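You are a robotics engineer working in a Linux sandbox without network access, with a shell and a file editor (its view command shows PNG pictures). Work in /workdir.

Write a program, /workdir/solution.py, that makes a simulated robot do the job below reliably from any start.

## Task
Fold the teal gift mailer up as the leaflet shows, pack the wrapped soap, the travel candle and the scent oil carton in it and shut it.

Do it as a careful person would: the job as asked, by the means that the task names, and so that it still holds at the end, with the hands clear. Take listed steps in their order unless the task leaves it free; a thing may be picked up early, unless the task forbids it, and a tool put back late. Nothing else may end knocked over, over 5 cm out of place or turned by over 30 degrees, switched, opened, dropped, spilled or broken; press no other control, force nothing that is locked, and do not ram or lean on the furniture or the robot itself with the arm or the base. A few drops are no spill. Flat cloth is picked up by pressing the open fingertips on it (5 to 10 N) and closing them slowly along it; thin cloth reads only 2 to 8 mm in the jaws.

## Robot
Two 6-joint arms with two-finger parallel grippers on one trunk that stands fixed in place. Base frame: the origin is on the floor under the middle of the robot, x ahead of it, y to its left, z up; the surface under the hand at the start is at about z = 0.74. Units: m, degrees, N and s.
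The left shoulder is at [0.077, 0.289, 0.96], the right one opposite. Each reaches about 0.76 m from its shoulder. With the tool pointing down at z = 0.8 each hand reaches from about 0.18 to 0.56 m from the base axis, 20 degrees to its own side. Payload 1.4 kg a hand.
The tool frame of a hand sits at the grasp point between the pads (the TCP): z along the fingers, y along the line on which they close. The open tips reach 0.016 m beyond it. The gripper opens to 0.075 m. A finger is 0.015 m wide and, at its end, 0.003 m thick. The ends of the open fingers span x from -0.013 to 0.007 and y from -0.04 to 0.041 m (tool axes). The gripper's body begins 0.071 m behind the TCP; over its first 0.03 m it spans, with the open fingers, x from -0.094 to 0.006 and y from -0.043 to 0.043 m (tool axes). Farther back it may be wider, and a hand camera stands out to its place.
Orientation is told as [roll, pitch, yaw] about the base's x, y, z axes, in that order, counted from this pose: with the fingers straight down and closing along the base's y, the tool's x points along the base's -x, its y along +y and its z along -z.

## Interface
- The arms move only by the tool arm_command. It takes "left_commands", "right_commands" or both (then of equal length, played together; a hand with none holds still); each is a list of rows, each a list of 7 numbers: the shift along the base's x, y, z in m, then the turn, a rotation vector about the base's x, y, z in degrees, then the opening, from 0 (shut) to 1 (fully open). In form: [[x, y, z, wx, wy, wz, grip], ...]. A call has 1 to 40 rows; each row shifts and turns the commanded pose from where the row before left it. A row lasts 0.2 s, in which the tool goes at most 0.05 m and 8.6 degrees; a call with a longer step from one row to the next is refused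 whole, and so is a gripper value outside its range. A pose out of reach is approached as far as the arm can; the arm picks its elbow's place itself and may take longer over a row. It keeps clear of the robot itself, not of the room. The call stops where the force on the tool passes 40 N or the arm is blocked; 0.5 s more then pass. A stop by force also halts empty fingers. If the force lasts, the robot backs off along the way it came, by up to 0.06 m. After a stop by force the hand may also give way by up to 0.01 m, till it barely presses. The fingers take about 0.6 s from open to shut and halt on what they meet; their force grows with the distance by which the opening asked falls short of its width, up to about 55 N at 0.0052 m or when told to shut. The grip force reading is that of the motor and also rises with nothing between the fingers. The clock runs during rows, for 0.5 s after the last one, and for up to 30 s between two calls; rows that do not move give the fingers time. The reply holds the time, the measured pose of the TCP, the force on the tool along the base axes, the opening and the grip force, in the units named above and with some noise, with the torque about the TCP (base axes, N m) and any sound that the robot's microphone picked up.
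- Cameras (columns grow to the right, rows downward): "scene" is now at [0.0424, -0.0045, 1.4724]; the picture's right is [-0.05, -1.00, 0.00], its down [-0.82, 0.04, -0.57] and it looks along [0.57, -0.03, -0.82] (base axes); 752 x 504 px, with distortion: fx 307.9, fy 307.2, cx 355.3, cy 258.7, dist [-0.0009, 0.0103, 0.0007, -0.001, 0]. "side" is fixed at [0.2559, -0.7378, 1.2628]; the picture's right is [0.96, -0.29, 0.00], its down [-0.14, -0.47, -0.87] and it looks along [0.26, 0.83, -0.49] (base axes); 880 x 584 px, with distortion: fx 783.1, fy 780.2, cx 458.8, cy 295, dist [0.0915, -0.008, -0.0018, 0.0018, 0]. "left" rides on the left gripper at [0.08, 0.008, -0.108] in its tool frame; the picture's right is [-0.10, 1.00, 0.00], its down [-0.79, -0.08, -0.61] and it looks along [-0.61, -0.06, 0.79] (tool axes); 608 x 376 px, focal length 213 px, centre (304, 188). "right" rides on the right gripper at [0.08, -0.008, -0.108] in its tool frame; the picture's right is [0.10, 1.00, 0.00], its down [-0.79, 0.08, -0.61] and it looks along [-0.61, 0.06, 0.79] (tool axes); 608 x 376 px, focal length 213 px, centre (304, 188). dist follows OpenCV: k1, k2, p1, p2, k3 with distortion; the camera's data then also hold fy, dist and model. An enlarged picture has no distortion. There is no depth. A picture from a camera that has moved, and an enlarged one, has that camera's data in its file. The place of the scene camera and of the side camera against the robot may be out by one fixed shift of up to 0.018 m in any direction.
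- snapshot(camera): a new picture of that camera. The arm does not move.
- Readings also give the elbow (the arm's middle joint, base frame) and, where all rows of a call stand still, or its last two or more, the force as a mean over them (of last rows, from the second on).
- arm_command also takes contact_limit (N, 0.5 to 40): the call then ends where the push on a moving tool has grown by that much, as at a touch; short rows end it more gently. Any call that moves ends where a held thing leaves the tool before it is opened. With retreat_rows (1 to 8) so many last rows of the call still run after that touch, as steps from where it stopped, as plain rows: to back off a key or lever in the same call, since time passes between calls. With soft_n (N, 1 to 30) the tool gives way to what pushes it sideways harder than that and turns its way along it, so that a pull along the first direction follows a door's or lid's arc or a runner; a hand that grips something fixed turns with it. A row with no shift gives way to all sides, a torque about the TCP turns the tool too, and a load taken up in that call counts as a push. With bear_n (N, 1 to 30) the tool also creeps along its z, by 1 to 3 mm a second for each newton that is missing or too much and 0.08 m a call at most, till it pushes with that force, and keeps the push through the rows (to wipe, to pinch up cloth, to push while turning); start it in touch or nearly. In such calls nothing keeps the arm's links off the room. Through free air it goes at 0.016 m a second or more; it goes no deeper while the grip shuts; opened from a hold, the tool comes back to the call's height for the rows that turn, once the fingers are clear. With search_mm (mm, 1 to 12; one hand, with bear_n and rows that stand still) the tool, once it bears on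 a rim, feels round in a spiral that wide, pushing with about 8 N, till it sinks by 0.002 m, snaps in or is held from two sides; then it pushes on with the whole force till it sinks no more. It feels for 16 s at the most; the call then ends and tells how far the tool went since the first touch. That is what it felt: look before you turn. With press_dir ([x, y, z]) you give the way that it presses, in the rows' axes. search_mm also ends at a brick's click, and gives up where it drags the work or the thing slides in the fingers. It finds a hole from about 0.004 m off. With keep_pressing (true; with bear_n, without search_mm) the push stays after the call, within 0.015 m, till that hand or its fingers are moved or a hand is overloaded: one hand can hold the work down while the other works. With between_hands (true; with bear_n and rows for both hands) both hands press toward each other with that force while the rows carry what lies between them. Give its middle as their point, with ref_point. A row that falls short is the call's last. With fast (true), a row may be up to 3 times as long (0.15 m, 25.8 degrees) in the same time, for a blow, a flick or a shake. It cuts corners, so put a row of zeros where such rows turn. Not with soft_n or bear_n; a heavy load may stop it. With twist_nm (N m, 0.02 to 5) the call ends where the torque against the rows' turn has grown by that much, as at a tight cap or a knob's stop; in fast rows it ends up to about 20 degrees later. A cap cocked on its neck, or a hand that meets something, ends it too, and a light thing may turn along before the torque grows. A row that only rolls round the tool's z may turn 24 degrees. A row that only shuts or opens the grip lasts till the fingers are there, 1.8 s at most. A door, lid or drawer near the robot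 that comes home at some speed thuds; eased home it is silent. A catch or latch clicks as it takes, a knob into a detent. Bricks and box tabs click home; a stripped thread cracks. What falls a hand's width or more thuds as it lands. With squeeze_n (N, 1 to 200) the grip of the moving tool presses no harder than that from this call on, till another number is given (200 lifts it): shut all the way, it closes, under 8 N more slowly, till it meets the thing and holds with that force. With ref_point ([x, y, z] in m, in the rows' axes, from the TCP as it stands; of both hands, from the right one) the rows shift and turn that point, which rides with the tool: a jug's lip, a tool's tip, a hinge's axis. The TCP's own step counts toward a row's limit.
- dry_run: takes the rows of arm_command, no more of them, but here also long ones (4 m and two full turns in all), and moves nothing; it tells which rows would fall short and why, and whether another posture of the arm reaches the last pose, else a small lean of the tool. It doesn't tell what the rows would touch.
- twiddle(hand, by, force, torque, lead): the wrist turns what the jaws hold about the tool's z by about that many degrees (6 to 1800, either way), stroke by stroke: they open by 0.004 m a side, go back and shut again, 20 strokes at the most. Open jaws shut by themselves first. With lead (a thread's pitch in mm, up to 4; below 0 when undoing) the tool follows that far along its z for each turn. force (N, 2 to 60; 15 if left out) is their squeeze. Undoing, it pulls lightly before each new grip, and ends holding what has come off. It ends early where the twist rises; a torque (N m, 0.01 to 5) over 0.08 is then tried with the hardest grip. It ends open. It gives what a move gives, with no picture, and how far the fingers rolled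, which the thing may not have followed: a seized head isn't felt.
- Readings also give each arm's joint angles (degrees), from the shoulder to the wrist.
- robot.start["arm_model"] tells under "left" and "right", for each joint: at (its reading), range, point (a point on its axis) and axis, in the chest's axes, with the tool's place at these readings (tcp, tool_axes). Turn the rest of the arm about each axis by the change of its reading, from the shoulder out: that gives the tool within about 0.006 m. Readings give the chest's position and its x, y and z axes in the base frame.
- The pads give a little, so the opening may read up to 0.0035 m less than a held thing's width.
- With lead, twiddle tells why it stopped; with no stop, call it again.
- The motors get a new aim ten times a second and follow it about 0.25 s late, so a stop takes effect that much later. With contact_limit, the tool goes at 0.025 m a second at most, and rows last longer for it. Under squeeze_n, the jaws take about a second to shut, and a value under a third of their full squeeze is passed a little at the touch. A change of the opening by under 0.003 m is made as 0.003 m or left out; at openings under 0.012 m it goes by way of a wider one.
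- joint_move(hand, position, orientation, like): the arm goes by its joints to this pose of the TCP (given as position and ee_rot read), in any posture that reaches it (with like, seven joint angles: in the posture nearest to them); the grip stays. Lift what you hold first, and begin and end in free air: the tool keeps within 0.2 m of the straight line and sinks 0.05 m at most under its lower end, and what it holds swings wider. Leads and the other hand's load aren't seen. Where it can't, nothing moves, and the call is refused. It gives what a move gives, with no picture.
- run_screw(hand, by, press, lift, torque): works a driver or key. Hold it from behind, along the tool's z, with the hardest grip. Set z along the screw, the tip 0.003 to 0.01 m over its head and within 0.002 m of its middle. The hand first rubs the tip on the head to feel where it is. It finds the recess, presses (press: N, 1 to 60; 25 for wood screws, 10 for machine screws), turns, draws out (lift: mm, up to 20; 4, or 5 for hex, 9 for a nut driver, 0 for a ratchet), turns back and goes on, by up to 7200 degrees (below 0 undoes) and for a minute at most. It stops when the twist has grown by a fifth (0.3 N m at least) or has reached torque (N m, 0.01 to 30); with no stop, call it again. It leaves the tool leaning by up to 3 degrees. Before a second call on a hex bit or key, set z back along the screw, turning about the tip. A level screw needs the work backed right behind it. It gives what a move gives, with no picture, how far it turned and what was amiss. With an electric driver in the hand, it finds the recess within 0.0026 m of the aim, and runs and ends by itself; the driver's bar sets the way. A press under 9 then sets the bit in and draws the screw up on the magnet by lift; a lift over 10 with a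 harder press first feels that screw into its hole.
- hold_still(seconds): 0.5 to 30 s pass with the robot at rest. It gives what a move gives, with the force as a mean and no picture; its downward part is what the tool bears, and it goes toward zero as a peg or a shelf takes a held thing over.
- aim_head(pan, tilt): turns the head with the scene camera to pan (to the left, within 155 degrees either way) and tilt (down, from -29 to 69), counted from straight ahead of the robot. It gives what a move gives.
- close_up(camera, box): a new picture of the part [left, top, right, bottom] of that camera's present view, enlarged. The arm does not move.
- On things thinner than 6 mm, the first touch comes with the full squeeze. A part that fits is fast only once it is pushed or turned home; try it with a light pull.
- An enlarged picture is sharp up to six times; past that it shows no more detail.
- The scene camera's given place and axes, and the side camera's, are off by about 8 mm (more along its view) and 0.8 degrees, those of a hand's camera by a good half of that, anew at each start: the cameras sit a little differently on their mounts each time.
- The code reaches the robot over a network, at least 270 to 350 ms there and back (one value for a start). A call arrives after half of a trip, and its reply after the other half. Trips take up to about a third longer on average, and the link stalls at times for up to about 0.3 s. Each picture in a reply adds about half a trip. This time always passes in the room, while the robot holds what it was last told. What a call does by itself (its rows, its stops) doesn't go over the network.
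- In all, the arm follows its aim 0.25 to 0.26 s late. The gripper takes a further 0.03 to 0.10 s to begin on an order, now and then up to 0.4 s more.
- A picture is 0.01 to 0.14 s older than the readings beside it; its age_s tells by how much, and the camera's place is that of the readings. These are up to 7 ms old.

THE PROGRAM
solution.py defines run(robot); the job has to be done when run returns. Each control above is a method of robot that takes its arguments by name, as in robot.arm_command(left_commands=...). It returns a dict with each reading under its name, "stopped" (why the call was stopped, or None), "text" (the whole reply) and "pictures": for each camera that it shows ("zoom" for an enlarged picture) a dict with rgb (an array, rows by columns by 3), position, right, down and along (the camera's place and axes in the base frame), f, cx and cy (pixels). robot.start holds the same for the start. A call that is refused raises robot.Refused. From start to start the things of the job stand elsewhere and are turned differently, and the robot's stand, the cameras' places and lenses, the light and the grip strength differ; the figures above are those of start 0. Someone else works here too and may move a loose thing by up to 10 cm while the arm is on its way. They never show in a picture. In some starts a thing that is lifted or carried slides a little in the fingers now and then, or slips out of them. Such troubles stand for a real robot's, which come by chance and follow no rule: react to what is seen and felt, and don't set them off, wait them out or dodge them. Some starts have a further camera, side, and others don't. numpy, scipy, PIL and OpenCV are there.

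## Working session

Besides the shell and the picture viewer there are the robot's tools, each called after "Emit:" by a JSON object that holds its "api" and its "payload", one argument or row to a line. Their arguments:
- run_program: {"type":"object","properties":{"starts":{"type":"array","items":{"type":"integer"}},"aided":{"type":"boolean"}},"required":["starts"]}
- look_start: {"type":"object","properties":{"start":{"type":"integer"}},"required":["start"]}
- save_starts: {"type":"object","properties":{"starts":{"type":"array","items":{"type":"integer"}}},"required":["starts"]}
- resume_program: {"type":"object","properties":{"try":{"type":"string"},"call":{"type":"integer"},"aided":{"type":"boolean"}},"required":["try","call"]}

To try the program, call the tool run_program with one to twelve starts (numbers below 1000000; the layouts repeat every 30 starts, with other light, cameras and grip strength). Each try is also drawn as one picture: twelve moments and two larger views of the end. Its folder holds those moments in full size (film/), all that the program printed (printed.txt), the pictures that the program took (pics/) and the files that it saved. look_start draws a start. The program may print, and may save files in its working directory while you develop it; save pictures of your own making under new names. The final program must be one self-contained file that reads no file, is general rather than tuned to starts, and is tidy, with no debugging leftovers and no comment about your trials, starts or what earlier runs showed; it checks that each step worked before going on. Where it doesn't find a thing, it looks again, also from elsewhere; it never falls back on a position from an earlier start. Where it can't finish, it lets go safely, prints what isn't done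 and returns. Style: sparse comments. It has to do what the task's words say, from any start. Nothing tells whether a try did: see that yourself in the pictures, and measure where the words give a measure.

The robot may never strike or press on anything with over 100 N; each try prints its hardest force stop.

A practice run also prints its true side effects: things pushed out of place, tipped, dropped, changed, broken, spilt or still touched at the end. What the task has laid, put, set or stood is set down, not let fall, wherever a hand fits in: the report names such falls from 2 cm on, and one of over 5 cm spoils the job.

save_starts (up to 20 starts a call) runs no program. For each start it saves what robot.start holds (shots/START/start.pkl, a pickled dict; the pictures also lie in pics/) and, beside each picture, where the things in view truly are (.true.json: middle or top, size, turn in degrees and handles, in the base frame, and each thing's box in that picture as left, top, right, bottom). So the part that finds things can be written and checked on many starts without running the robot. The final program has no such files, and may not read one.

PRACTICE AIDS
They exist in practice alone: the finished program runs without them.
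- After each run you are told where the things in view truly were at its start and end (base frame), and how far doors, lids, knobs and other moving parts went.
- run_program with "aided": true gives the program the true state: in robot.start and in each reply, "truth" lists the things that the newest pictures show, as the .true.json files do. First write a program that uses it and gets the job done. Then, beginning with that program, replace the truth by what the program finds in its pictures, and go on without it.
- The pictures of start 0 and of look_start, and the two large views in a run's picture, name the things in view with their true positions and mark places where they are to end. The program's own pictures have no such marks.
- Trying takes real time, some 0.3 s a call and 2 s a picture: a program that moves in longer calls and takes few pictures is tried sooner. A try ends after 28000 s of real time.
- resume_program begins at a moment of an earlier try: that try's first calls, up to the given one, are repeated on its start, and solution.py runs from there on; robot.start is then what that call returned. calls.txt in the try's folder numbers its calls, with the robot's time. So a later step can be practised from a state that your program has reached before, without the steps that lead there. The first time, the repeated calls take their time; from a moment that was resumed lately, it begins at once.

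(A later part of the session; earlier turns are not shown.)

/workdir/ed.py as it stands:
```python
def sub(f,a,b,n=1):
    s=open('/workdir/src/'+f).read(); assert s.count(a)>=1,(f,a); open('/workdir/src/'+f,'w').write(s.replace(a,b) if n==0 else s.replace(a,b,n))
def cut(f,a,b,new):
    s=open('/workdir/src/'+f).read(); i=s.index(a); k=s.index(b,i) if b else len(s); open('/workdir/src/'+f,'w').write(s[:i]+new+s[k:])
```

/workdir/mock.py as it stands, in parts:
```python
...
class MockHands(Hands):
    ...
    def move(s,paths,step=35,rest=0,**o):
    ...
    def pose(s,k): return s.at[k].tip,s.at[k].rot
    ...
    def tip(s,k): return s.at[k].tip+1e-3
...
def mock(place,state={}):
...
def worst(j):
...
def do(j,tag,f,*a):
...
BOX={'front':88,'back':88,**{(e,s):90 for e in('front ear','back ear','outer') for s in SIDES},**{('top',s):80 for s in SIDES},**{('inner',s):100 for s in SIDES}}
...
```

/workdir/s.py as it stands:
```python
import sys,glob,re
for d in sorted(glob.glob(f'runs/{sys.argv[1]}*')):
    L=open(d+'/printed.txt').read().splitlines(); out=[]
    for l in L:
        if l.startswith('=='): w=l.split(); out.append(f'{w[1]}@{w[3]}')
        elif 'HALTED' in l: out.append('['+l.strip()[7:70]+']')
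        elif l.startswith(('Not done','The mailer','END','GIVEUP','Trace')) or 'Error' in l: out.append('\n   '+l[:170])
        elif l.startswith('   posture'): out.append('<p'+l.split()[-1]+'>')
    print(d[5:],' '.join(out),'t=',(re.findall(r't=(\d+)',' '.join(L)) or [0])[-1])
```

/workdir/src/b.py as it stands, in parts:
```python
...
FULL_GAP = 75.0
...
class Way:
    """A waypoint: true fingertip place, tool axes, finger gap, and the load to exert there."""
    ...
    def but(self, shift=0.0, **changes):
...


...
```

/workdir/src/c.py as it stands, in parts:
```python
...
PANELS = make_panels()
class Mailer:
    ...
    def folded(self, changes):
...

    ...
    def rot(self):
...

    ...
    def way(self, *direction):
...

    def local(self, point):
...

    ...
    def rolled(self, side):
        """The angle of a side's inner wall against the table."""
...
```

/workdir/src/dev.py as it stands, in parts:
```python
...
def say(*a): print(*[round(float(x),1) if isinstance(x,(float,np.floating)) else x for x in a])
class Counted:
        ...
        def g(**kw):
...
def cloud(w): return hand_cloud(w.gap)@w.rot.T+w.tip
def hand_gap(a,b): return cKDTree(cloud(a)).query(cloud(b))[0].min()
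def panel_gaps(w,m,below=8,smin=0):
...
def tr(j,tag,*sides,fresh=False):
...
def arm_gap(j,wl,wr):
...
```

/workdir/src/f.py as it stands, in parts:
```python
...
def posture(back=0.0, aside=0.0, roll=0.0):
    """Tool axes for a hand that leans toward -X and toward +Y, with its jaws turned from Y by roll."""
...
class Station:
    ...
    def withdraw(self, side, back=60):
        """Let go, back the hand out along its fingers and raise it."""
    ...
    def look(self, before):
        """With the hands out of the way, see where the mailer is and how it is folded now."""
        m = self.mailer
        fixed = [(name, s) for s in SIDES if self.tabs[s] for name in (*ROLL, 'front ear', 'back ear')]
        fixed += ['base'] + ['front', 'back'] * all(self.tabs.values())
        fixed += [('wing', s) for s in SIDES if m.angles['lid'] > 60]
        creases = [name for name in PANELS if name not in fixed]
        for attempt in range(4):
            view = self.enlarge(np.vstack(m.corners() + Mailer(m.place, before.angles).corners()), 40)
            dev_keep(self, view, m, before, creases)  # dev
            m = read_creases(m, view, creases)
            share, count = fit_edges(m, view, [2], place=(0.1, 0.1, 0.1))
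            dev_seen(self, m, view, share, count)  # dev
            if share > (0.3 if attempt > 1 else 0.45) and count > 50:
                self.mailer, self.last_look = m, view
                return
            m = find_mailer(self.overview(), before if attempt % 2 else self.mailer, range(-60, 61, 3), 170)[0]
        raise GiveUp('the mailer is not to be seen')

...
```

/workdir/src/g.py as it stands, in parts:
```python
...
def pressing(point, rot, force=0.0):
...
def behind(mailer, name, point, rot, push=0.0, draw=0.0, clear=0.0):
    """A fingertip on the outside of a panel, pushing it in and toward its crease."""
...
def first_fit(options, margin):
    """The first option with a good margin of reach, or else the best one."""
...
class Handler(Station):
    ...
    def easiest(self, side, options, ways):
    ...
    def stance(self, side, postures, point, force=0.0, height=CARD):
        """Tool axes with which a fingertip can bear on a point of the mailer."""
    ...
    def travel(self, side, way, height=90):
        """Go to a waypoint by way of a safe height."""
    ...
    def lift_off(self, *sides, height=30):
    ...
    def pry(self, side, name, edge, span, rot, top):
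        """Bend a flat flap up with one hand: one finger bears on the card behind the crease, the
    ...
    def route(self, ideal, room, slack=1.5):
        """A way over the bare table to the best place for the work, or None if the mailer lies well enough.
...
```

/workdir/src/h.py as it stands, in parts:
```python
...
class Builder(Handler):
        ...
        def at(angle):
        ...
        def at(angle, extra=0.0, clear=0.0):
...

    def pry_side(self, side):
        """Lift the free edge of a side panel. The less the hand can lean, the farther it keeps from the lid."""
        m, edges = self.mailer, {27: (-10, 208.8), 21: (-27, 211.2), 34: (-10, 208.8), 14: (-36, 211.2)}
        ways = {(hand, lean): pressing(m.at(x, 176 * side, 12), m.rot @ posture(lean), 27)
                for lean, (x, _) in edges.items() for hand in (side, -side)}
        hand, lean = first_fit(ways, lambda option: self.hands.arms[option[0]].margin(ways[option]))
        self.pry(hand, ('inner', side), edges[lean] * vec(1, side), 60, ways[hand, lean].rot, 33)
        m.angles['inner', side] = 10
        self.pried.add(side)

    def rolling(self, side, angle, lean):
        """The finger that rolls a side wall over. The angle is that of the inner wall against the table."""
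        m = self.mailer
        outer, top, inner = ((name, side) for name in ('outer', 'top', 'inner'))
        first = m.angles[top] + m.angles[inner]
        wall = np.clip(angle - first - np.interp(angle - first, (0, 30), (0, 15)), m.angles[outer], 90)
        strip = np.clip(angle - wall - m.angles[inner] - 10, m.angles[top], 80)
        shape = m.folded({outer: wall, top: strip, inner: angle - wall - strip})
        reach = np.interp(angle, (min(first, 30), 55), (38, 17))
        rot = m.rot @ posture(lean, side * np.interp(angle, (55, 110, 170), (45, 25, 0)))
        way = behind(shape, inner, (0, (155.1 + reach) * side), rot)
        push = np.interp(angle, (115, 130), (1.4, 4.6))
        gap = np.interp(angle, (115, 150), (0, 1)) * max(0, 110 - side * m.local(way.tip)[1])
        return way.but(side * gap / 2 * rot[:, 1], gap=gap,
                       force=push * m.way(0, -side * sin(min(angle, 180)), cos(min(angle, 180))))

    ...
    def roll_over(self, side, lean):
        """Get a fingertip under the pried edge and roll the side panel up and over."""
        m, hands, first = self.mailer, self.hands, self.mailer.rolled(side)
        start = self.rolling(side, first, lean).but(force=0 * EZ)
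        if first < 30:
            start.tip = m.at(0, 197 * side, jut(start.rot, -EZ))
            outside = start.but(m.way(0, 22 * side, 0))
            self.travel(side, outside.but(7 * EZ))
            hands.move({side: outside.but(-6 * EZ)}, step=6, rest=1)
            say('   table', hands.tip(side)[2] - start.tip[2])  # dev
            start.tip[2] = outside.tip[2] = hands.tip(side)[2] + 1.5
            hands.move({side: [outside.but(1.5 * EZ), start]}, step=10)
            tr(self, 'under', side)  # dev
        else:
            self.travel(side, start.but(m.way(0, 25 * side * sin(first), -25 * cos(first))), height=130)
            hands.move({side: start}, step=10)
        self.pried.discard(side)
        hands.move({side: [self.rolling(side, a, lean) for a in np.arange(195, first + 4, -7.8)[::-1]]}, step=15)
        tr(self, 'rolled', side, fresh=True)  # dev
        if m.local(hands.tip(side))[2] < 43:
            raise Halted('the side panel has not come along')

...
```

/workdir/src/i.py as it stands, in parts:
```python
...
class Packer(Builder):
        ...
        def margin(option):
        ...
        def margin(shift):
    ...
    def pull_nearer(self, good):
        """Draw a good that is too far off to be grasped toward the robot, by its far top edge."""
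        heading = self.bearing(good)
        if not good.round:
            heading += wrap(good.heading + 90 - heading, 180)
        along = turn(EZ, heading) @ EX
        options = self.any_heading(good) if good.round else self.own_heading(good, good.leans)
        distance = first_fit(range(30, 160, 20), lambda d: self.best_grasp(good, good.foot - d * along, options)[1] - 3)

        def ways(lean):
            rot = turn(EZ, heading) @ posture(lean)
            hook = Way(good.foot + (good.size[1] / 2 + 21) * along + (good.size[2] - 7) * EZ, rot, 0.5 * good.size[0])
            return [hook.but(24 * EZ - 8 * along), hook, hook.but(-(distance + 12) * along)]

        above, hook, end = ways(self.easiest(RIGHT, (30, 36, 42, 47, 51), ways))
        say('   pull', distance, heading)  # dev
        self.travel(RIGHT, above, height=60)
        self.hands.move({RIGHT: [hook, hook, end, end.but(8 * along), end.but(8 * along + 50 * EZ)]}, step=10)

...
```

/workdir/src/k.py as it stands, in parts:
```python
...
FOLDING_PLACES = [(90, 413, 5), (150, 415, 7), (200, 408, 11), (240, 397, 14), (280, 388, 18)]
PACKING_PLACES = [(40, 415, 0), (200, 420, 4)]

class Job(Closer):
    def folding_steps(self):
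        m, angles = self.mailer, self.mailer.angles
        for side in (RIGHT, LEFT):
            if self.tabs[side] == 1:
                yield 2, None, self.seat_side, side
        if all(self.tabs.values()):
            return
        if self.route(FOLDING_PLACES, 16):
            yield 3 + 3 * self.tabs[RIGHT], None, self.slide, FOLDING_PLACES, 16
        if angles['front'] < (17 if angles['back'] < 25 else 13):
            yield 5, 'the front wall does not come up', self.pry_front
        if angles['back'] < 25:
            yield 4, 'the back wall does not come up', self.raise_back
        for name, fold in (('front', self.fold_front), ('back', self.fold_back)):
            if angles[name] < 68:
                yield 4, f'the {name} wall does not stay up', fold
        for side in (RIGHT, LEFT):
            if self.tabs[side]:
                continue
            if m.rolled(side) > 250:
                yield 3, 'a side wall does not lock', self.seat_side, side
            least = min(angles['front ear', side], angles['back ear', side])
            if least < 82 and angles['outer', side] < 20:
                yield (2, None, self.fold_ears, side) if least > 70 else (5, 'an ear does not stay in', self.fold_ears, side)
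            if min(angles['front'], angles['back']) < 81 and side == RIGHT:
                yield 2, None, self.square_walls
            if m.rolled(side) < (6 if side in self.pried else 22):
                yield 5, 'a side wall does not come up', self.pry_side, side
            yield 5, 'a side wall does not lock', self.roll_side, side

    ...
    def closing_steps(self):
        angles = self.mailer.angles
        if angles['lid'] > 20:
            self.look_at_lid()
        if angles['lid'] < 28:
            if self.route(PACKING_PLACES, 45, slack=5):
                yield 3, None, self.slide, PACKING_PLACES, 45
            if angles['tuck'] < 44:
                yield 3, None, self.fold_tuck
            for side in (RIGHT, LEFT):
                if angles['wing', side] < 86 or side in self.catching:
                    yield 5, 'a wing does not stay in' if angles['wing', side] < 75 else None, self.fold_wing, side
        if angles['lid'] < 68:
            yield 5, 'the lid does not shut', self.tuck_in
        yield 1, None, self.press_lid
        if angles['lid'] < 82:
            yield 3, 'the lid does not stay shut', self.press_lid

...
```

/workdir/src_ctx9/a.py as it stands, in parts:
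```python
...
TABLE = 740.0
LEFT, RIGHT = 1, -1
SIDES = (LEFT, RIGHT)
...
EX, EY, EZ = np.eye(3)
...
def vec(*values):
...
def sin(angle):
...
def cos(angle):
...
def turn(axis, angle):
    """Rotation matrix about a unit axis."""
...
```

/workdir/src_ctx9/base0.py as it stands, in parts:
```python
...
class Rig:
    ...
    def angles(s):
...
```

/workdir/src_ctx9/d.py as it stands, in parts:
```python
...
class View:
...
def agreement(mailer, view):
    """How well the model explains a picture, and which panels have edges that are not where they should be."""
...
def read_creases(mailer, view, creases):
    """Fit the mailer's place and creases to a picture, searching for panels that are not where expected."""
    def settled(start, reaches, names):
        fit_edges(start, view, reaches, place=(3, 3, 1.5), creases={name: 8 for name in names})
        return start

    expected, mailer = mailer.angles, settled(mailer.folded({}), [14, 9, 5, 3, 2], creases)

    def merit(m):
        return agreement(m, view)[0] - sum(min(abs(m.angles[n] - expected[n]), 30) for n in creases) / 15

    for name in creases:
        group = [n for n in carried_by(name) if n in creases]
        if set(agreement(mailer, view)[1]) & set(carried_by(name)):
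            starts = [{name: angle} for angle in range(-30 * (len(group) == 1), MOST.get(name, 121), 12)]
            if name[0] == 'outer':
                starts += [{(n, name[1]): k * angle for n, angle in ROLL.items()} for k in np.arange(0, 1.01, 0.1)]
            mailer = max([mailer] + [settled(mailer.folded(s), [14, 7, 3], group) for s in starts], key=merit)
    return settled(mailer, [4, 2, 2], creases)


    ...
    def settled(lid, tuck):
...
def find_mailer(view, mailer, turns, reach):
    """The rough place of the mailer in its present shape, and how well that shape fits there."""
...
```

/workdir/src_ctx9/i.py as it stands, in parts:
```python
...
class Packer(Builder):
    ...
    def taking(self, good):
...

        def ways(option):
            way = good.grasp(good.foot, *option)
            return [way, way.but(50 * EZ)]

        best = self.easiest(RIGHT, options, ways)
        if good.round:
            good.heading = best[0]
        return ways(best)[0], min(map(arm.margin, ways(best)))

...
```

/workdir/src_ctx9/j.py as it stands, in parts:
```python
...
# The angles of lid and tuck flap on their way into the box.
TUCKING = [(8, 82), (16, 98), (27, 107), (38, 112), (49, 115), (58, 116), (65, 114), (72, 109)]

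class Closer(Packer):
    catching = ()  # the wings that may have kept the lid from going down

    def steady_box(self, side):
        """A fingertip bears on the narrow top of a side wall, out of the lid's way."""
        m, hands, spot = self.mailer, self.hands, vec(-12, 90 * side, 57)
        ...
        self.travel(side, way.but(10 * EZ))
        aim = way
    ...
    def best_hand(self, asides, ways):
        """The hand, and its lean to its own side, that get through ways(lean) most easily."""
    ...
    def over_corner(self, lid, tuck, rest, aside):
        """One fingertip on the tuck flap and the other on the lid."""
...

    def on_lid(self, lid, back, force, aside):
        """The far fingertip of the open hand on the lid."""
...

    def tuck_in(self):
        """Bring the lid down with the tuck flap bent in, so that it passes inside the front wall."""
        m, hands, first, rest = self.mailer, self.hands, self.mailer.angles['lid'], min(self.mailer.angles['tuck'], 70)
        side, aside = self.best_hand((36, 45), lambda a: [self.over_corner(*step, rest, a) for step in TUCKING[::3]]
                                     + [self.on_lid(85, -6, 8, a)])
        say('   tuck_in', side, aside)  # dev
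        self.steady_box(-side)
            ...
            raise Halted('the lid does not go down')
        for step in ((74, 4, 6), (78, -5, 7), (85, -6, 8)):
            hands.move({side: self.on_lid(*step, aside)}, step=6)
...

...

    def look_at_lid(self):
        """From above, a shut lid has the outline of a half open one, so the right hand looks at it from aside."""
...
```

```bash
cd /workdir; python3 s.py 063; awk '/== fold_tuck1/,/== tuck_in2/' runs/063_start8/printed.txt | cut -c1-170
```

```text
063_start0 pry_front1@33 pry_front2@41 raise_back1@49 fold_front1@64 fold_back1@83 fold_ears-1@101 square_walls1@120 pry_side-1@133 roll_side-1@141 slide1@171 fold_ears1@180 fold_ears2@201 pry_side1@214 pry_side2@222 pry_side3@230 roll_side1@238 packtravelca1@267 packscentoil1@283 [the scent oil carton has moved] packscentoil2@293 packwrappeds1@308 fold_tuck1@324 fold_wing-1@346 fold_wing1@378 tuck_in1@403 [the lid does not go down] fold_wing-2@427 <p0.1> fold_wing2@446 tuck_in2@463 press_lid1@497 
   The mailer is folded, packed and shut. end@511 
   END front=89 back=91 lid=91 tuck=88 Lfrea=90 Lbaea=90 Lou=90 Lto=80 Lin=100 Lwi=99 Rfrea=90 Rbaea=90 Rou=90 Rto=81 Rin=98 Rwi=100 t= 89
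063_start14 slide1@33 pry_front1@42 pry_front2@50 raise_back1@58 fold_front1@73 fold_back1@92 fold_ears-1@111 square_walls1@130 pry_side-1@143 roll_side-1@151 slide2@179 fold_ears1@188 fold_ears2@209 pry_side1@222 <p-0.6> [row 15 (row 15: the arm would meet the robot's body; short by 0] pry_side2@229 <p-0.7> [row 15 (row 15: the arm would meet the robot's body; short by 0] pry_side3@236 <p-0.6> [row 15 (row 15: the arm would meet the robot's body; short by 0] pry_side4@243 <p-0.6> [row 15 (row 15: the arm would meet the robot's body; short by 0] pry_side5@250 <p-0.6> [row 15 (row 15: the arm would meet the robot's body; short by 0] 
   Not done: the mailer is not folded, not packed, not shut (a side wall does not come up). end@259 
   END front=88 back=88 Lfrea=88 Lbaea=92 Lwi=11 Rfrea=90 Rbaea=90 Rou=90 Rto=78 Rin=101 t= 88
063_start2 slide1@33 pry_front1@42 pry_front2@50 raise_back1@58 fold_front1@73 fold_back1@92 fold_ears-1@110 square_walls1@129 pry_side-1@142 roll_side-1@150 slide2@178 fold_ears1@187 fold_ears2@208 pry_side1@221 <p-1.4> [row 15 (row 15: the arm would meet the robot's body; short by 0] pry_side2@228 <p-1.4> [row 14 (row 14: the arm would meet the robot's body; short by 0] pry_side3@235 <p-1.6> [row 15 (row 15: the arm would meet the robot's body; short by 0] pry_side4@242 <p-1.5> [row 14 (row 14: the arm would meet the robot's body; short by 0] pry_side5@249 <p-1.6> [row 15 (row 15: the arm would meet the robot's body; short by 0] 
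   Not done: the mailer is not folded, not packed, not shut (a side wall does not come up). end@258 
   END front=88 back=89 Lfrea=87 Lbaea=92 Lwi=12 Rfrea=90 Rbaea=90 Rou=90 Rto=79 Rin=100 t= 88
063_start26 slide1@33 slide2@44 pry_front1@53 pry_front2@61 raise_back1@69 fold_front1@84 fold_back1@103 fold_ears-1@121 square_walls1@140 pry_side-1@153 roll_side-1@161 fold_ears1@191 fold_ears2@212 pry_side1@225 roll_side1@233 packtravelca1@262 [the travel candle has moved] packtravelca2@273 packscentoil1@290 <p-29.1> packscentoil2@305 packwrappeds1@322 <p-23.7> packwrappeds2@337 fold_tuck1@353 fold_wing-1@375 fold_wing1@407 tuck_in1@431 press_lid1@469 
   The mailer is folded, packed and shut. end@483 
   END front=89 back=91 lid=92 tuck=88 Lfrea=90 Lbaea=90 Lou=90 Lto=86 Lin=94 Lwi=96 Rfrea=90 Rbaea=90 Rou=90 Rto=80 Rin=99 Rwi=97 t= 89
063_start6 slide1@33 pry_front1@42 pry_front2@50 raise_back1@58 fold_front1@73 fold_back1@92 fold_ears-1@110 square_walls1@129 pry_side-1@142 roll_side-1@150 [the side panel has not come along] pry_side-2@164 roll_side-2@172 slide2@201 fold_ears1@210 fold_ears2@231 pry_side1@244 pry_side2@252 <p1.9> pry_side3@260 <p1.0> [row 15 (row 15: the arm would meet the robot's body; short by 0] roll_side1@267 slide1@293 packtravelca1@303 <p-5.0> packwrappeds1@319 packscentoil1@335 <p-5.3> fold_tuck1@351 fold_wing-1@372 fold_wing1@405 tuck_in1@428 [the lid does not go down] fold_wing-2@442 fold_wing2@459 tuck_in2@476 tuck_in3@512 press_lid1@548 
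   The mailer is folded, packed and shut. end@558 
   END front=89 back=91 lid=91 tuck=88 Lfrea=90 Lbaea=90 Lou=90 Lto=86 Lin=94 Lwi=98 Rfrea=90 Rbaea=90 Rou=90 Rto=84 Rin=95 Rwi=100 t= 89
063_start8 slide1@33 pry_front1@42 pry_front2@50 raise_back1@58 fold_front1@73 fold_back1@92 fold_ears-1@110 square_walls1@129 pry_side-1@142 roll_side-1@150 fold_ears1@180 slide2@203 fold_ears2@212 pry_side1@229 roll_side1@237 packtravelca1@265 packwrappeds1@281 packscentoil1@297 <p-21.6> <p-3.5> <p-30.2> <p-23.2> <p-19.0> <p-14.9> <p-10.9> <p-6.8> <p-2.6> packscentoil2@303 <p-16.5> <p-25.0> <p-18.3> <p-14.2> <p-10.1> <p-6.1> <p-1.9> packscentoil3@309 <p-11.9> <p-20.5> <p-13.9> <p-9.8> <p-5.7> <p-1.5> packscentoil4@315 <p-1.4> <p-9.6> <p-3.4> packscentoil5@321 fold_tuck1@337 fold_wing-1@357 fold_wing1@388 tuck_in1@418 [the lid does not go down] slide1@453 [the mailer has moved] tuck_in2@463 tuck_in3@501 tuck_in4@535 tuck_in5@570 
   Not done: the mailer is not shut (the lid does not shut). end@604 
   END front=90 back=91 lid=42 tuck=79 Lfrea=90 Lbaea=90 Lou=90 Lto=82 Lin=97 Lwi=94 Rfrea=90 Rbaea=90 Rou=90 Rto=81 Rin=98 Rwi=96 t= 90
== fold_tuck1 call 337 t=812
  landed -1.2 l:[-13.  89.  63.] F[ 2.1 -2.  -4.1] |  |  
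  bearing l:[-11.  89.  65.] F[  0.8  -1.1 -18.9] |  |  
  astride 2.3 r:[ 60. -26. 173.] F[-0.4 -0.4  0.1] l:[-12.  89.  65.] F[  0.7  -1.  -18.9] |  | [412.  81.   0.] 
  tuck 2.3 r:[ 97. -26. 152.] F[ 1.2 -1.1  0.5] | back=84 lid=-21 tuck=108 | [414.  82.   1.] 
  look 357 [433.8  92.    2.2] 0.72/231 lid=-6 tuck=56 | off [19.8 10.   0.2] 
== fold_wing-1 call 357 t=852
  landed -1.7 l:[-11.  88.  64.] F[ 2.1 -1.9 -4.4] | back=89 lid=-8 tuck=57 |  
  bearing l:[-10.  89.  65.] F[  0.8  -0.9 -18.8] |  |  
  peak r:[ 67. -46. 109.] F[-0.7 -3.   1.2] l:[-10.  89.  64.] F[  0.8  -0.8 -19. ] | back=86 lid=-18 Lto=82 Lin=97 Rwi=172 | [412.  81.   0.] 
  look 388 [431.   91.2   0.2] 0.71/227 Rwi=95 | off [19.  10.2  0.2] 
== fold_wing1 call 388 t=903
  landed 3.3 r:[-11. -87.  62.] F[ 0.5  0.7 -1.3] | back=89 lid=-8 Rwi=96 |  
  landed 0.6 r:[-10. -89.  62.] F[ 0.7  1.  -1.4] |  |  
  bearing r:[-10. -86.  63.] F[ -0.6  -1.2 -14.8] |  |  
  peak l:[ 65.  49. 107.] F[ 3.3 -1.2 -1.7] r:[-10. -86.  63.] F[ -0.4  -1.1 -15.1] | lid=-16 Lwi=172 | [410.  81.   0.] 
  look 418 [429.6  90.9   0.9] 0.71/223 Lwi=93 | off [19.6  9.9  0.9] 
== tuck_in1 call 418 t=953
   tuck_in 1 36
  landed 2.6 r:[ -9. -87.  62.] F[ 0.9  1.  -1.6] | lid=-8 Lwi=95 |  
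  landed 0.5 r:[-10. -89.  62.] F[ 0.9  1.  -1.7] |  |  
  bearing r:[-10. -86.  63.] F[ -0.4  -1.1 -15.2] |  |  
   HALTED the lid does not go down
  look 449 [419.3  98.6   6.4] 0.70/208 lid=28 tuck=82 Lwi=103 | off [19.3  9.6  0.4] tuck 82!=75 Lwi 103!=94
  lid 25.8 76.1
== slide1 call 453 t=1015
   route [419.3  98.6   6.4] [436.  52.   0.] 4
   confirm 1389.8
   HALTED the mailer has moved
  look 459 [425.9 115.2   7. ] 0.70/153 lid=37 tuck=-14 Lwi=84 | off [18.9 10.2  1. ] lid 37!=29 tuck -14!=79 Lwi 84!=94
  lid 28.9 80.0
== tuck_in2 call 463 t=1036
```

```bash
cd /workdir && for s in 0 2 6 14 26 8; do echo "-- $s"; awk '/route/{r=$0; f=1} f&&/look/{print r " ->" $3,$4,$5,$6; f=0}' runs/063_start$s/printed.txt; done; for s in 0 6 26 8; do echo "-- $s"; awk '/== pry_side1/,/== pack/' runs/063_start$s/printed.txt | grep -v "^  down\|bent\|tilt\|heard" | cut -c1-150 | head -18; done
```

```text
-- 0
   route [424.5 157.1  12.7] [428. 108.   6.] 4 ->[428.1 116.3 7. ]
-- 2
   route [471.3 188.6  -7.7] [420. 156.   8.] 5 ->[420.8 159.8 6.1] 0.99/332
   route [425.5 157.5   6.5] [420.  84.   6.] 4 ->[416.7 92. 6.5] 0.72/226
-- 6
   route [373.  350.2  26.9] [388. 276.  18.] 5 ->[386.6 280.5 20.5] 0.99/332
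   route [379.8 276.2  17.1] [404. 180.   8.] 6 ->[398.6 187.4 8.9] 0.82/237
   route [394.6 175.7   9. ] [412. 204.   4.] 3 ->[413.1 203.9 4.1] 0.80/210
-- 14
   route [298.6 328.5   7.7] [420. 236.  12.] 8 ->[410.3 247.4 11.5] 0.97/326
   route [411.8 247.1  13.9] [428. 124.   6.] 7 ->[424.7 128.8 6.9] 0.70/208
-- 26
   route [347.  117.5 -35.9] [420.  84.   6.] 7 ->[398.5 79.1 0.3] 0.39/118
   route [394.7  77.6  -2. ] [420.  84.   6.] 3 ->[428.8 86.6 2.1] 0.97/329
-- 8
   route [472.1 161.8  20. ] [436. 132.   6.] 4 ->[436.9 129.4 9. ]
   route [467.1 123.6   4.6] [436. 100.   6.] 3 ->[441.3 102.8 5.4] 0.82/232
   route [419.3  98.6   6.4] [436.  52.   0.] 4 ->[425.9 115.2 7. ]
-- 0
== pry_side1 call 214 t=528
  pinched 61.6 l:[-38. 182.   1.] F[ -0.4   2.8 -25.9] | Lfrea=86 Rto=80 Rin=99 |  
  rocked 42.1 l:[-36. 168.  15.] F[  0.5   2.9 -17.8] | lid=-1 Lfrea=87 |  
  look 222 [414.8  99.5   5. ] 0.84/252 Lwi=12 | off [11.8 20.5  1. ] Lin 4!=-0
== pry_side2 call 222 t=547
  pinched 60.8 l:[-38. 182.   1.] F[ -0.4   2.9 -25.8] | Lfrea=86 |  
  rocked 29.1 l:[-36. 164.  11.] F[  0.5   3.3 -17.2] | Lto=1 Lin=1 |  
  look 230 [414.8  99.9   5.3] 0.86/257 front=89 | off [11.8 19.9  1.3] 
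== pry_side3 call 230 t=566
  pinched 61.6 l:[-37. 181.   1.] F[ -0.5   2.9 -25.3] | front=90 |  
  rocked 52.8 l:[-35. 178.  20.] F[ -0.    1.9 -19.1] | Lto=0 Lin=37 |  
  look 238 [414.5  99.9   5.3] 0.86/258 Lto=6 Lin=8 | off [11.5 20.9  1.3] Lto 6!=-1 Lin 8!=12
== roll_side1 call 238 t=586
   table 1.4
  under l:[  1. 204.   5.] F[ 1.3 -3.  -2. ] | Lto=-1 Lin=12 |  
  rolled l:[-2. 87. 56.] F[ 0.3  0.4 -4.5] | Lfrea=90 Lou=90 Lto=90 Lin=32 | [403.  69.   5.] 
  ! 255 arm_command stopped in row 4 (left hand): the held thing left the tool; the commanded pose is now the measured one []
  pinched 8.8 l:[ 4. 81. 23.] F[-0.5  1.1 -0.6] | Lou=90 Lto=73 Lin=107 | [403.  69.   5.] 
-- 6
== pry_side1 call 244 t=629
  pinched 59.0 l:[-40. 181.   2.] F[ -0.5   2.8 -26.8] | Lfrea=87 Rin=100 |  
  rocked 32.1 l:[-36. 166.  15.] F[  0.2   4.  -19.2] | Lfrea=88 |  
  look 252 [392.7 176.5   9. ] 0.92/259  | off [-9.3 17.5  0. ] Lin 4!=0
== pry_side2 call 252 t=647
   posture (1, 14) 1.9
  pinched 61.1 l:[-40. 181.   2.] F[ -0.5   2.8 -26.9] | front=90 Lfrea=87 |  
  rocked 33.0 l:[-36. 167.  15.] F[  0.3   3.6 -18.5] | lid=-1 Lin=4 |  
  look 260 [392.4 178.3   9.7] 0.91/261 front=89 | off [-9.6 17.3  0.7] 
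== pry_side3 call 260 t=666
   posture (1, 14) 1.0
  ! 263 arm_command None ["left hand out of reach, approached as far as the arm can: row 15 (row 15: the arm would meet the robot's body; short by 0.0
   HALTED row 15 (row 15: the arm would meet the robot's body; short by 0.004 m and 1.0 degrees)
  look 267 [392.6 178.3   9.7] 0.91/260 Lto=3 | off [-9.4 17.3  0.7] 
== roll_side1 call 267 t=681
   confirm 177.4
   table 2.4
  under l:[ -1. 206.   5.] F[ 1.4 -3.4 -2.5] | front=91 |  
-- 26
== pry_side1 call 225 t=561
  pinched 61.6 l:[-38. 183.   0.] F[ -0.5   2.5 -25.8] | Lfrea=87 Rin=99 |  
  rocked 56.3 l:[-35. 176.  22.] F[  0.5   2.4 -19.3] | lid=-1 Lfrea=89 Lto=3 Lin=34 |  
  look 233 [425.8  82.6   1.9] 0.76/218 back=86 Lou=2 Lin=12 Lwi=11 | off [ 11.8 -11.4  -0.1] lid 3!=-1
== roll_side1 call 233 t=581
   table 1.0
  under l:[  1. 204.   4.] F[ 0.7 -2.2 -1.6] | Lfrea=87 Lto=-0 Lin=12 |  
  rolled l:[ 1. 84. 56.] F[-0.3  1.  -3.6] | Lfrea=90 Lou=90 Lto=87 Lin=31 | [413.  83.   2.] 
  pinched 9.1 l:[ 4. 80. 23.] F[-0.4  1.3 -0.6] | Lou=90 Lto=72 Lin=108 | [413.  83.   2.] 
  look 260 [422.3  74.6  -0.5] 0.61/160 Lbaea=90 Lou=90 Lto=80 Lin=100 Lwi=6 | off [ 13.3 -11.4  -0.5] 
  goods [-128. -391.    9.]/2 err[1. 0. 0.] MISSING [-138. -307.    9.]/-3 err[ 1. -1.  0.]
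  goods [-128. -391.    9.]/2 err[1. 0. 0.] MISSING [-138. -307.    9.]/-3 err[ 1. -1.  0.]
  goods [-128. -391.    9.]/2 err[1. 0. 0.] [-128. -478.    9.]/6 err[2. 3. 0.] [-138. -307.    9.]/-3 err[ 1. -1.  0.]
== packtravelca1 call 262 t=640
-- 8
== pry_side1 call 229 t=562
  pinched 58.7 l:[-37. 184.   1.] F[ -0.5   2.5 -26.5] | lid=0 Lfrea=81 Lbaea=93 Rou=90 Rin=99 |  
  rocked 52.5 l:[-35. 179.  22.] F[ -0.3   1.9 -19.4] | lid=-1 Lfrea=84 Lin=36 |  
  look 237 [432.8  98.6   2.9] 0.87/249 Lfrea=84 Lin=7 | off [19.8  9.6  0.9] lid 2!=-1 Lto 6!=-1 Lin 7!=11
== roll_side1 call 237 t=581
   table 1.2
  under l:[ -3. 203.   4.] F[ 1.3 -2.6 -2. ] | Lin=12 |  
  rolled l:[ 2. 84. 60.] F[ 0.3  1.1 -5.4] | Lfrea=90 Lou=90 Lto=74 Lin=34 | [413.  76.   2.] 
  pinched 9.6 l:[ 4. 79. 24.] F[ 0.   1.7 -1. ] | Lou=90 Lto=69 Lin=109 | [413.  76.   2.] 
  look 264 [431.1  91.3   0.9] 0.76/200 front=88 back=88 Lfrea=90 Lbaea=90 Lou=90 Lto=80 Lin=100 Lwi=6 Rwi=-2 | off [19.1 10.3  0.9] 
  goods [ 193. -192.    9.]/-66 err[-2. -3.  0.] [ 109. -224.    9.]/-63 err[-3. -1.  0.] [ 268. -150.    9.]/-71 err[-2. -3.  0.]
== packtravelca1 call 265 t=638
```

```bash
cd /workdir && awk '/== packscentoil1/,/== fold_tuck1/' runs/063_start8/printed.txt | grep -v posture | cut -c1-170 | head -24; awk '/== roll_side-1/,/== roll_side-2/' runs/063_start6/printed.txt | cut -c1-150; grep -h "table\|under r\|under l:.*19[0-9]" runs/063_*/printed.txt | cut -c1-90 | paste - - | head -14
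```

```text
== packscentoil1 call 297 t=707
   pull 150 19.9
  look 302 [431.2  91.2   0.9] 0.79/207  | off [19.2 10.2  0.9] 
  goods [16. 14.  2.]/6 err[-1. -0. -0.] [ -5. -43.   2.]/-0 err[-1.  0. -0.] [ 247. -158.    9.]/-72 err[-2. -3.  0.]
== packscentoil2 call 303 t=726
   pull 130 19.1
  look 308 [431.2  91.1   1. ] 0.77/202  | off [19.2 10.1  1. ] 
  goods [16. 14.  2.]/6 err[-1. -0. -0.] [ -5. -43.   2.]/-0 err[-1.  0. -0.] [ 229. -165.    9.]/-73 err[-2. -3.  0.]
== packscentoil3 call 309 t=743
   pull 110 18.0
  look 314 [431.2  91.2   1. ] 0.79/208  | off [19.2 10.2  1. ] 
  goods [16. 14.  2.]/6 err[-1. -0. -0.] [ -5. -43.   2.]/0 err[-1.  0. -0.] [ 181. -179.    9.]/-73 err[-2. -2.  0.] TILT90
== packscentoil4 call 315 t=760
   pull 70 17.7
  look 320 [431.2  91.1   0.9] 0.76/200  | off [19.2 10.1  0.9] 
  goods [16. 14.  2.]/6 err[-1. -0. -0.] [ -5. -43.   2.]/0 err[-1.  0. -0.] [ 124. -196.    9.]/-73 err[-1. -2.  0.] TILT90
== packscentoil5 call 321 t=776
  gripped 23.8 7.2 [-0.5 -0.8  0.5]
  set 23.8 [-7.  55.  11.7] r:[-9. 54. 12.] F[ 0.4  0.2 -1.9] |  |  
  look 336 [431.3  91.2   0.9] 0.76/200  | off [19.3 10.2  0.9] 
  goods [16. 14.  2.]/-83 err[-1. -0. -0.] [ -4. -43.   2.]/0 err[-0.  0. -0.] [-6. 53.  2.]/0 err[ 1. -1. -0.] TILT90
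== fold_tuck1 call 337 t=812
== roll_side-1 call 150 t=390
   table 15.2
  under r:[  -2. -199.   20.] F[ 0.6  0.7 -0.8] | Rfrea=90 Rto=1 Rin=11 |  
  rolled r:[ -24. -102.   26.] F[ 0.2 -0.3 -0.1] |  | [395. 254.  19.] 
   HALTED the side panel has not come along
  look 164 [385.8 272.   19.3] 0.87/294 Rto=9 | off [-9.2 18.   0.3] lid 4!=1 Lin 7!=-0
== pry_side-2 call 164 t=426
  pinched 60.3 r:[ -15. -178.   -3.] F[ -1.4  -3.1 -25. ] | front=83 |  
  rocked 55.2 r:[  -9. -171.   22.] F[ -1.3  -2.7 -19.1] | Rfrea=91 Rto=2 Rin=46 |  
  look 172 [384.9 269.9  18.7] 0.87/294 Rin=10 | off [-10.1  17.9  -0.3] lid 5!=1 Lin 6!=-0
== roll_side-2 call 172 t=454
   table 4.6	  under r:[  -2. -206.    3.] F[ 0.9  2.3 -0.9] | Rfrea=90 Rto=-0 Rin=12 |  
   table 1.4	   table 1.9
  under r:[  -0. -206.    5.] F[ 0.3  2.1 -1.4] | Rfrea=89 Rto=2 Rin=14 |  	   table -1.2
  under r:[   0. -206.    2.] F[ 1.4  3.5 -2.5] | Rfrea=88 Rto=-0 Rin=11 |  	   table -0.8
  under r:[  -1. -206.    2.] F[ 1.5  4.3 -4. ] | Rfrea=89 Rto=0 Rin=12 |  	   table 1.0
   table 15.2	  under r:[  -2. -199.   20.] F[ 0.6  0.7 -0.8] | Rfrea=90 Rto=1 Rin=11 |  
   table 14.1	  under r:[  -4. -203.   16.] F[ 1.1  1.8 -1.2] | Rfrea=90 Rou=1 Rin=23 |  
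   table 2.4	   table 2.5
  under r:[   3. -206.    4.] F[ 0.1  2.1 -0.8] | Rin=13 |  	   table 1.2
```

```bash
cd /workdir && awk '/== slide1/,/== pry_front1/' runs/063_start26/printed.txt | cut -c1-220 | head; cat > t19.py <<'E'
from mock import *
S0={'front':86,'back':88,'lid':1,('wing',1):12,('wing',-1):3,('front ear',-1):90,('back ear',-1):90,('front ear',1):90,('back ear',1):90,('inner',-1):10,('inner',1):10}
for side,places in ((RIGHT,((413,90,5),(408,200,11),(398,230,12),(395,260,19))),(LEFT,((395,100,8),(413,90,5),(426,100,1),(426,170,5)))):
  for b in (12,18,22,27,33,39):
    out=[]
    for p in places:
        j=mock(p,S0); m=j.mailer; W=[j.rolling(side,a,b) for a in (10,30,55,80,110,140,195)]
        out.append([round(j.hands.arms[side].margin(w)) for w in W])
    W[0].tip=m.at(0,215*side,5); c=cloud(W[0]); c=c[-(c-W[0].tip)@W[0].rot[:,2]>100]
    print(side,b,*out,'low',round(c[:,2].min()-TABLE),[min([v[0] for k,v in panel_gaps(w,m,30,30).items() if k in('lid','tuck','Lwi','Rwi')]+[30]) for w in W[2:]])
E
python3 t19.py
```

```text
== slide1 call 33 t=69
   route [347.  117.5 -35.9] [420.  84.   6.] 7
  look 42 [398.5  79.1   0.3] 0.39/118 front=-5 back=75 lid=3 tuck=17 Lfrea=6 Lbaea=-8 Lou=3 Lto=3 Lin=-2 Lwi=102 Rfrea=16 Rbaea=3 Rin=3 Rwi=5 | off [17.5 -8.9  2.3] front -5!=0 Lfrea 6!=0 Lbaea -8!=0 Lou 3!=-0 Rfrea 16!
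  look 44 [394.7  77.6  -2. ] 0.98/331 back=-1 tuck=1 Lfrea=-1 Lbaea=0 Lou=-1 Lwi=2 Rfrea=-1 Rbaea=-2 Rou=-3 Rto=3 Rin=0 Rwi=-0 | off [ 13.7 -10.4   0. ] front -3!=0 Rou -3!=-0 Rto 3!=0
== slide2 call 44 t=92
   route [394.7  77.6  -2. ] [420.  84.   6.] 3
  look 53 [428.8  86.6   2.1] 0.97/329 front=-3 Rin=-2 | off [ 13.8 -10.4   0.1] Lto 3!=0 Rto 6!=0
== pry_front1 call 53 t=118
-1 12 [42, 42, 43, 54, 58, 49, 37] [44, 45, 46, 48, 31, 12, -4] [46, 46, 47, 43, 22, -1, -9] [30, 29, 27, 17, -3, -9, -15] low 49 [30, 22.2, 4.6, 0.0, 0.0]
-1 18 [43, 44, 45, 57, 61, 56, 46] [47, 47, 49, 56, 41, 27, 6] [48, 49, 50, 51, 34, 16, -3] [40, 40, 38, 30, 8, -4, -10] low 37 [30, 22.6, 10.2, 0.0, 0.0]
-1 22 [45, 45, 47, 59, 58, 52, 49] [49, 49, 51, 61, 47, 35, 19] [50, 51, 52, 56, 40, 25, 0] [46, 46, 44, 37, 20, -1, -6] low 29 [30, 24.0, 12.8, 0.0, 0.0]
-1 27 [47, 47, 49, 55, 54, 48, 44] [51, 52, 54, 66, 54, 43, 30] [53, 54, 55, 62, 47, 35, 18] [50, 50, 51, 45, 31, 16, -2] low 19 [30, 29.5, 19.8, 8.8, 6.8]
-1 33 [46, 46, 47, 50, 50, 43, 40] [55, 56, 58, 66, 56, 47, 41] [57, 58, 60, 63, 52, 43, 31] [53, 54, 56, 53, 41, 30, 15] low 7 [30, 30, 29.3, 20.2, 18.1]
-1 39 [40, 40, 41, 44, 48, 40, 36] [56, 58, 60, 63, 53, 43, 40] [57, 60, 64, 60, 49, 40, 37] [57, 58, 60, 61, 49, 40, 30] low -5 [30, 30, 30, 30, 29.7]
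1 12 [34, 35, 36, 38, 41, 41, 41] [39, 39, 39, 49, 53, 53, 52] [39, 39, 39, 48, 56, 55, 53] [40, 40, 39, 48, 54, 55, 55] low 49 [30, 22.2, 0.0, 0.0, 0.0]
1 18 [30, 31, 32, 33, 35, 35, 34] [39, 38, 39, 47, 48, 46, 45] [38, 38, 38, 49, 56, 56, 54] [39, 38, 38, 47, 54, 52, 51] low 37 [30, 22.7, 7.0, 0.0, 0.0]
1 22 [28, 29, 30, 31, 32, 31, 30] [38, 38, 39, 44, 45, 42, 40] [38, 38, 38, 49, 52, 52, 50] [38, 37, 37, 47, 50, 48, 46] low 29 [30, 22.8, 8.8, 0.0, 0.0]
1 27 [26, 27, 28, 28, 29, 27, 25] [38, 39, 40, 39, 40, 38, 36] [37, 37, 38, 47, 46, 47, 45] [37, 36, 37, 47, 44, 43, 41] low 19 [30, 25.4, 14.7, 8.8, 6.8]
1 33 [24, 25, 26, 25, 26, 23, 20] [38, 37, 35, 32, 34, 34, 30] [37, 37, 39, 41, 39, 40, 39] [35, 35, 36, 42, 37, 36, 36] low 7 [30, 30, 23.1, 20.2, 18.1]
1 39 [22, 23, 21, 19, 22, 19, 16] [32, 30, 29, 26, 28, 30, 26] [37, 38, 38, 34, 33, 34, 35] [34, 35, 36, 35, 31, 30, 30] low -5 [30, 30, 30, 30, 29.7]
```

```bash
cd /workdir && python3 - <<'E'
from ed import *
# side pries on the flat blank
cut('h.py','    def pry_side(','    def rolling(','''    def pry_side(self, side):
        """Lift the free edge of a side panel. Beside a raised lid, the hand has to lean and keep to the front."""
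        m = self.mailer
        edges = ({27: (-10, 208.8), 21: (-27, 211.2), 34: (-10, 208.8), 15: (-32, 211.2)} if m.angles['back'] > 25
                 else {lean: (0, 208.8) for lean in (8, -3, 18, 28, -14)})
        ways = {(hand, lean): pressing(m.at(x, 176 * side, 12), m.rot @ posture(lean), 27)
                for lean, (x, _) in edges.items() for hand in (side, -side)}
        hand, lean = first_fit(ways, lambda option: self.hands.arms[option[0]].margin(ways[option]))
        self.pry(hand, ('inner', side), edges[lean] * vec(1, side), 60, ways[hand, lean].rot, 35)
        m.angles['inner', side] = 12
        self.pried.add(side)

''')
sub('h.py',"rot = m.rot @ posture(lean, side * np.interp(angle, (55, 110, 170), (45, 25, 0)))",
 "rot = m.rot @ posture(np.interp(angle, (55, 110), (15, lean)), side * np.interp(angle, (55, 110, 170), (45, 25, 0)))")
sub('h.py',"""            start.tip[2] = outside.tip[2] = hands.tip(side)[2] + 1.5
            hands.move({side: [outside.but(1.5 * EZ), start]}, step=10)
""","""            start.tip[2] = outside.tip[2] = min(hands.tip(side)[2], start.tip[2] + 5) + 2.5
            hands.move({side: [outside.but(4 * EZ), outside, start]}, step=10)
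""")
sub('k.py',"""        if self.route(FOLDING_PLACES, 16):
            yield 3 + 3 * self.tabs[RIGHT], None, self.slide, FOLDING_PLACES, 16
""","""        places = LAST_WALL_PLACES if self.tabs[RIGHT] else FOLDING_PLACES
        if self.route(places, 16):
            yield 4, None, self.slide, places, 16
        for side in SIDES:
            if not self.tabs[side] and m.rolled(side) < (6 if side in self.pried else 22):
                yield 6, 'a side wall does not come up', self.pry_side, side
""")
sub('k.py',"""            if m.rolled(side) < (6 if side in self.pried else 22):
                yield 5, 'a side wall does not come up', self.pry_side, side
            yield 5""","""            yield 5""")
sub('k.py',"PACKING_PLACES = ","LAST_WALL_PLACES = [(90, 424, 2), (200, 424, 5)]\nPACKING_PLACES = ")
sub('k.py',"""            if self.route(PACKING_PLACES, 45, slack=5):""","""            if angles['lid'] < 12 and self.route(PACKING_PLACES, 45, slack=5):""")
sub('k.py',"""        yield 1, None, self.press_lid
""","")
# pull
cut('i.py','        def ways(lean):\n            rot = turn(EZ, heading) @ posture(lean)\n            hook','        say(\'   pull\'','''        def ways(option):
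            depth, lean = option
            rot, beyond = turn(EZ, heading) @ posture(lean), (depth * sin(lean) + 9) / cos(lean)
            hook = Way(good.foot + (good.size[1] / 2 + beyond + 5) * along + (good.size[2] - depth) * EZ, rot, good.size[0] / 2)
            return [hook.but(-(depth + 18) / cos(lean) * rot[:, 2]), hook, hook.but(-(distance + 6) * along)]

        above, hook, end = ways(self.easiest(RIGHT, [(d, lean) for d in (14, 11) for lean in (25, 33, 40, 46, 51)], ways))
''')
# look
sub('d.py',"""    expected, mailer = mailer.angles, settled(mailer.folded({}), [14, 9, 5, 3, 2], creases)

    def merit(m):
        return agreement(m, view)[0] - sum(min(abs(m.angles[n] - expected[n]), 30) for n in creases) / 15

""","""    def merit(m):
        return agreement(m, view)[0] - sum(min(abs(m.angles[n] - expected[n]), 30) for n in creases) / 15

    expected, shifted = mailer.angles, find_mailer(view, mailer, range(-9, 10, 3), 45)[0]
    mailer = max((settled(m.folded({}), [14, 9, 5, 3, 2], creases) for m in (mailer, shifted)), key=merit)
""")
sub('f.py',"""        creases = [name for name in PANELS if name not in fixed]
        for attempt in range(4):
""","""        for attempt in range(4):
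            shut = ['lid', 'tuck'] * (m.angles['lid'] > 60 and attempt == 0)
            creases = [name for name in PANELS if name not in fixed + shut]
""")
# closing
cut('j.py','    def on_lid(','    def tuck_in(','''    def on_lid(self, side, lid, force=0.0):
        m = self.mailer
        rot = self.stance(side, [(back, 30 * side) for back in (10, 20, 30)], (-26, 60 * side), 12, 57)
        return behind(m.folded({'lid': lid}), 'lid', (189, 60 * side), rot, force)

    def press_home(self, side):
        self.hands.move({side: [self.on_lid(side, 91, force) for force in (6, 10, 14)]}, step=8, rest=1)
        tr(self, f'pressed {self.hands.tip(side)[2] - self.on_lid(side, 91).tip[2]:.1f}', side, fresh=True)  # dev
        self.lid_down = self.hands.tip(side)[2] < self.on_lid(side, 86).tip[2]
        self.withdraw(side)
        self.mailer.angles.update(lid=90, tuck=88)

''')
cut('j.py','        side, aside = self.best_hand((36, 45)',"        say('   tuck_in'","""        side, aside = self.best_hand((36, 45), lambda a: [self.over_corner(*step, rest, a) for step in TUCKING[::2]])
""")
cut('j.py','        for step in ((74, 4, 6)','    def look_at_lid(','''        # The other hand takes over, as the finger on the tuck flap is now in the lid's way.
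        self.lift_off(-side, height=65)
        hands.move({-side: [self.on_lid(-side, 48), self.on_lid(-side, 62), self.on_lid(-side, 72, 3)]}, step=12, rest=1)
        tr(self, 'taken over', side, -side, fresh=True)  # dev
        free = Way(*hands.pose(side), FULL_GAP).but(m.way(-8, 0, 0))
        hands.move({side: [free, free.but(-70 * free.rot[:, 2])]}, step=15)
        tr(self, 'let go', side, -side, fresh=True)  # dev
        self.press_home(-side)

    def press_lid(self):
        self.travel(LEFT, self.on_lid(LEFT, self.mailer.angles['lid'] - 15), height=130)
        self.press_home(LEFT)

''')
sub('j.py',", (65, 114), (72, 109)]",", (66, 114)]")
sub('j.py',"""    catching = ()  # the wings that may have kept the lid from going down
""","""    catching = ()  # the wings that may have kept the lid from going down
    lid_down = False  # a fingertip has felt the lid lie on the box
""")
sub('k.py',"if angles['lid'] < 82:","if angles['lid'] < 80 or not self.lid_down:")
E
python3 t17.py 2>&1 | grep "pull\|Error\|line"; cat > t20.py <<'E'
from mock import *
for p in ((413,90,5),(415,150,7),(408,200,11),(397,240,14),(388,280,18),(436,130,6),(390,90,0)):
    j=mock(p); m=j.mailer; out=[]
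    for s in SIDES:
        do(j,'pry'+str(s),j.pry_side,s); w=j.hands.log[-1]; out.append((w[1],round(np.degrees(np.arcsin(w[2].rot[:,2]@m.way(1,0,0))))))
    print(p,out,{k:round(v[0]) for k,v in worst(j).items()})
for p in ((400,56,1),(410,85,0),(428,183,1)):
    j=mock(p,{**BOX,('wing',1):96,('wing',-1):96,'tuck':56,'lid':-5}); do(j,'in',j.tuck_in); do(j,'pr',j.press_lid); g=(999,)
    for tag,k,w,o in j.hands.log:
        wl,wr=(w,o) if k==1 else (o,w); d=hand_gap(wl,wr)
        if d<g[0]: g=(round(d),arm_gap(j,wl,wr),j.mailer.local(wl.tip),j.mailer.local(wr.tip))
    print(p,worst(j),g)
E
python3 t20.py; cat tv.py
```

```text
2 [396 180  10] [404 108   2] | [ 123 -199] ok21 | [  61 -266] ok21 | [ 172 -130] pull150/21 ok7
7 [412 108   6] [412  36   0] | [  74 -235] ok21 | [ 142 -176] pull90/21 ok9 | [  18 -299] ok21
8 [428 140   6] [436  68   0] | [ 171 -176] ok21 | [  88 -210] ok8 | [ 246 -134] pull150/-2 ok14
13 [412  92   6] [412  36   0] | [ 148 -288] ok21 | [ 234 -260] pull50/18 ok9 | [  71 -324] ok11
15 [412  92   6] [412  36   0] | [ 177 -284] ok21 | [  87 -284] ok19 | [ 261 -274] pull110/8 ok16
18 [420 108   6] [420  44   0] | [ 157 -224] ok21 | [  67 -227] ok21 | [ 241 -211] pull90/7 ok8
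27 [412 188  10] [420 108   2] | [ 143 -184] ok21 | [  59 -215] ok11 | [ 220 -144] pull130/12 ok5
28 [412  92   6] [412  36   0] | [ 122 -280] ok21 | [  59 -344] ok21 | [ 174 -212] pull70/20 ok12
29 [412 156   8] [412  68   0] | [ 156 -213] ok21 | [ 245 -228] pull90/15 ok17 | [  71 -210] ok19
(413, 90, 5) [(1, 8), (-1, 8)] {'pry1': 21, 'pry-1': 14}
(415, 150, 7) [(1, 8), (-1, 8)] {'pry1': 21, 'pry-1': -8}
(408, 200, 11) [(1, 8), (-1, 8)] {'pry1': 21, 'pry-1': -16}
(397, 240, 14) [(1, 8), (1, 8)] {'pry1': 20, 'pry-1': 21}
(388, 280, 18) [(1, 8), (1, 8)] {'pry1': 12, 'pry-1': 21}
(436, 130, 6) [(1, 8), (-1, 8)] {'pry1': 21, 'pry-1': -7}
(390, 90, 0) [(1, 8), (-1, 8)] {'pry1': 21, 'pry-1': 17}
(400, 56, 1) {'in': (np.float64(12.143911995962739), -1, [-12, -90, 60]), 'pr': (np.float64(20.572167344962764), 1, [-143, 407, 180])} (31, '88(3.9,3.0)/55/31', array([-12.4,   1.9,  78.4]), array([-17.9, -60. ,  87.7]))
(410, 85, 0) {'in': (np.float64(15.759568803666212), -1, [-12, -90, 60]), 'pr': (np.float64(20.572167344962764), 1, [-160, 375, 180])} (31, '88(3.9,3.0)/55/31', array([-12.4,   1.9,  78.4]), array([-17.9, -60. ,  87.7]))
(428, 183, 1) {'in': (np.float64(16.056228304959774), 1, [-173, 260, 200]), 'pr': (np.float64(20.572167344962764), 1, [-173, 280, 180])} (31, '90(4.9,4.9)/55/31', array([-12.4,   1.9,  78.4]), array([-17.9, -60. ,  87.7]))
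from vl import *
import glob,sys
from multiprocessing import Pool
def one(f):
    d,v=load(f); t=time.time()
    cr=[n for n in d['creases'] if not(n in('front','back') and ('outer',1) not in d['creases'] and ('outer',-1) not in d['creases'])]
    pr=dict(d['prior'])
    if 'front' not in cr: pr.update(front=89,back=89)
    m=read_creases(Mailer(d['place'],pr),v,cr)
    sh,c=fit_edges(m,v,[2],place=(.1,.1,.1)); s=silhouette(m,v)
    stray=(v.teal>cv2.dilate(s,np.ones((7,7)))).sum()/s.sum(); cover=(v.teal&(s>0)).sum()/s.sum()
    out=f'{f[5:]} {sh:.2f}/{c} stray {stray:.3f} cover {cover:.2f} {time.time()-t:.1f}s'
    if 'true' in d: out+=f' off {m.place-d["true_place"]} '+' '.join(f'{short(k)} {m.angles[k]:.0f}!={d["true"][k]:.0f}' for k in cr if (k in d['fresh'] or 'front' not in cr) and abs(m.angles[k]-d['true'][k])>3)
    return out
if __name__=='__main__':
    fs=sorted(sum([glob.glob(f'runs/{p}/look_*.pkl') for p in sys.argv[1:]],[]))
    with Pool(4) as p:
        for o in p.imap(one,fs): print(o)
```

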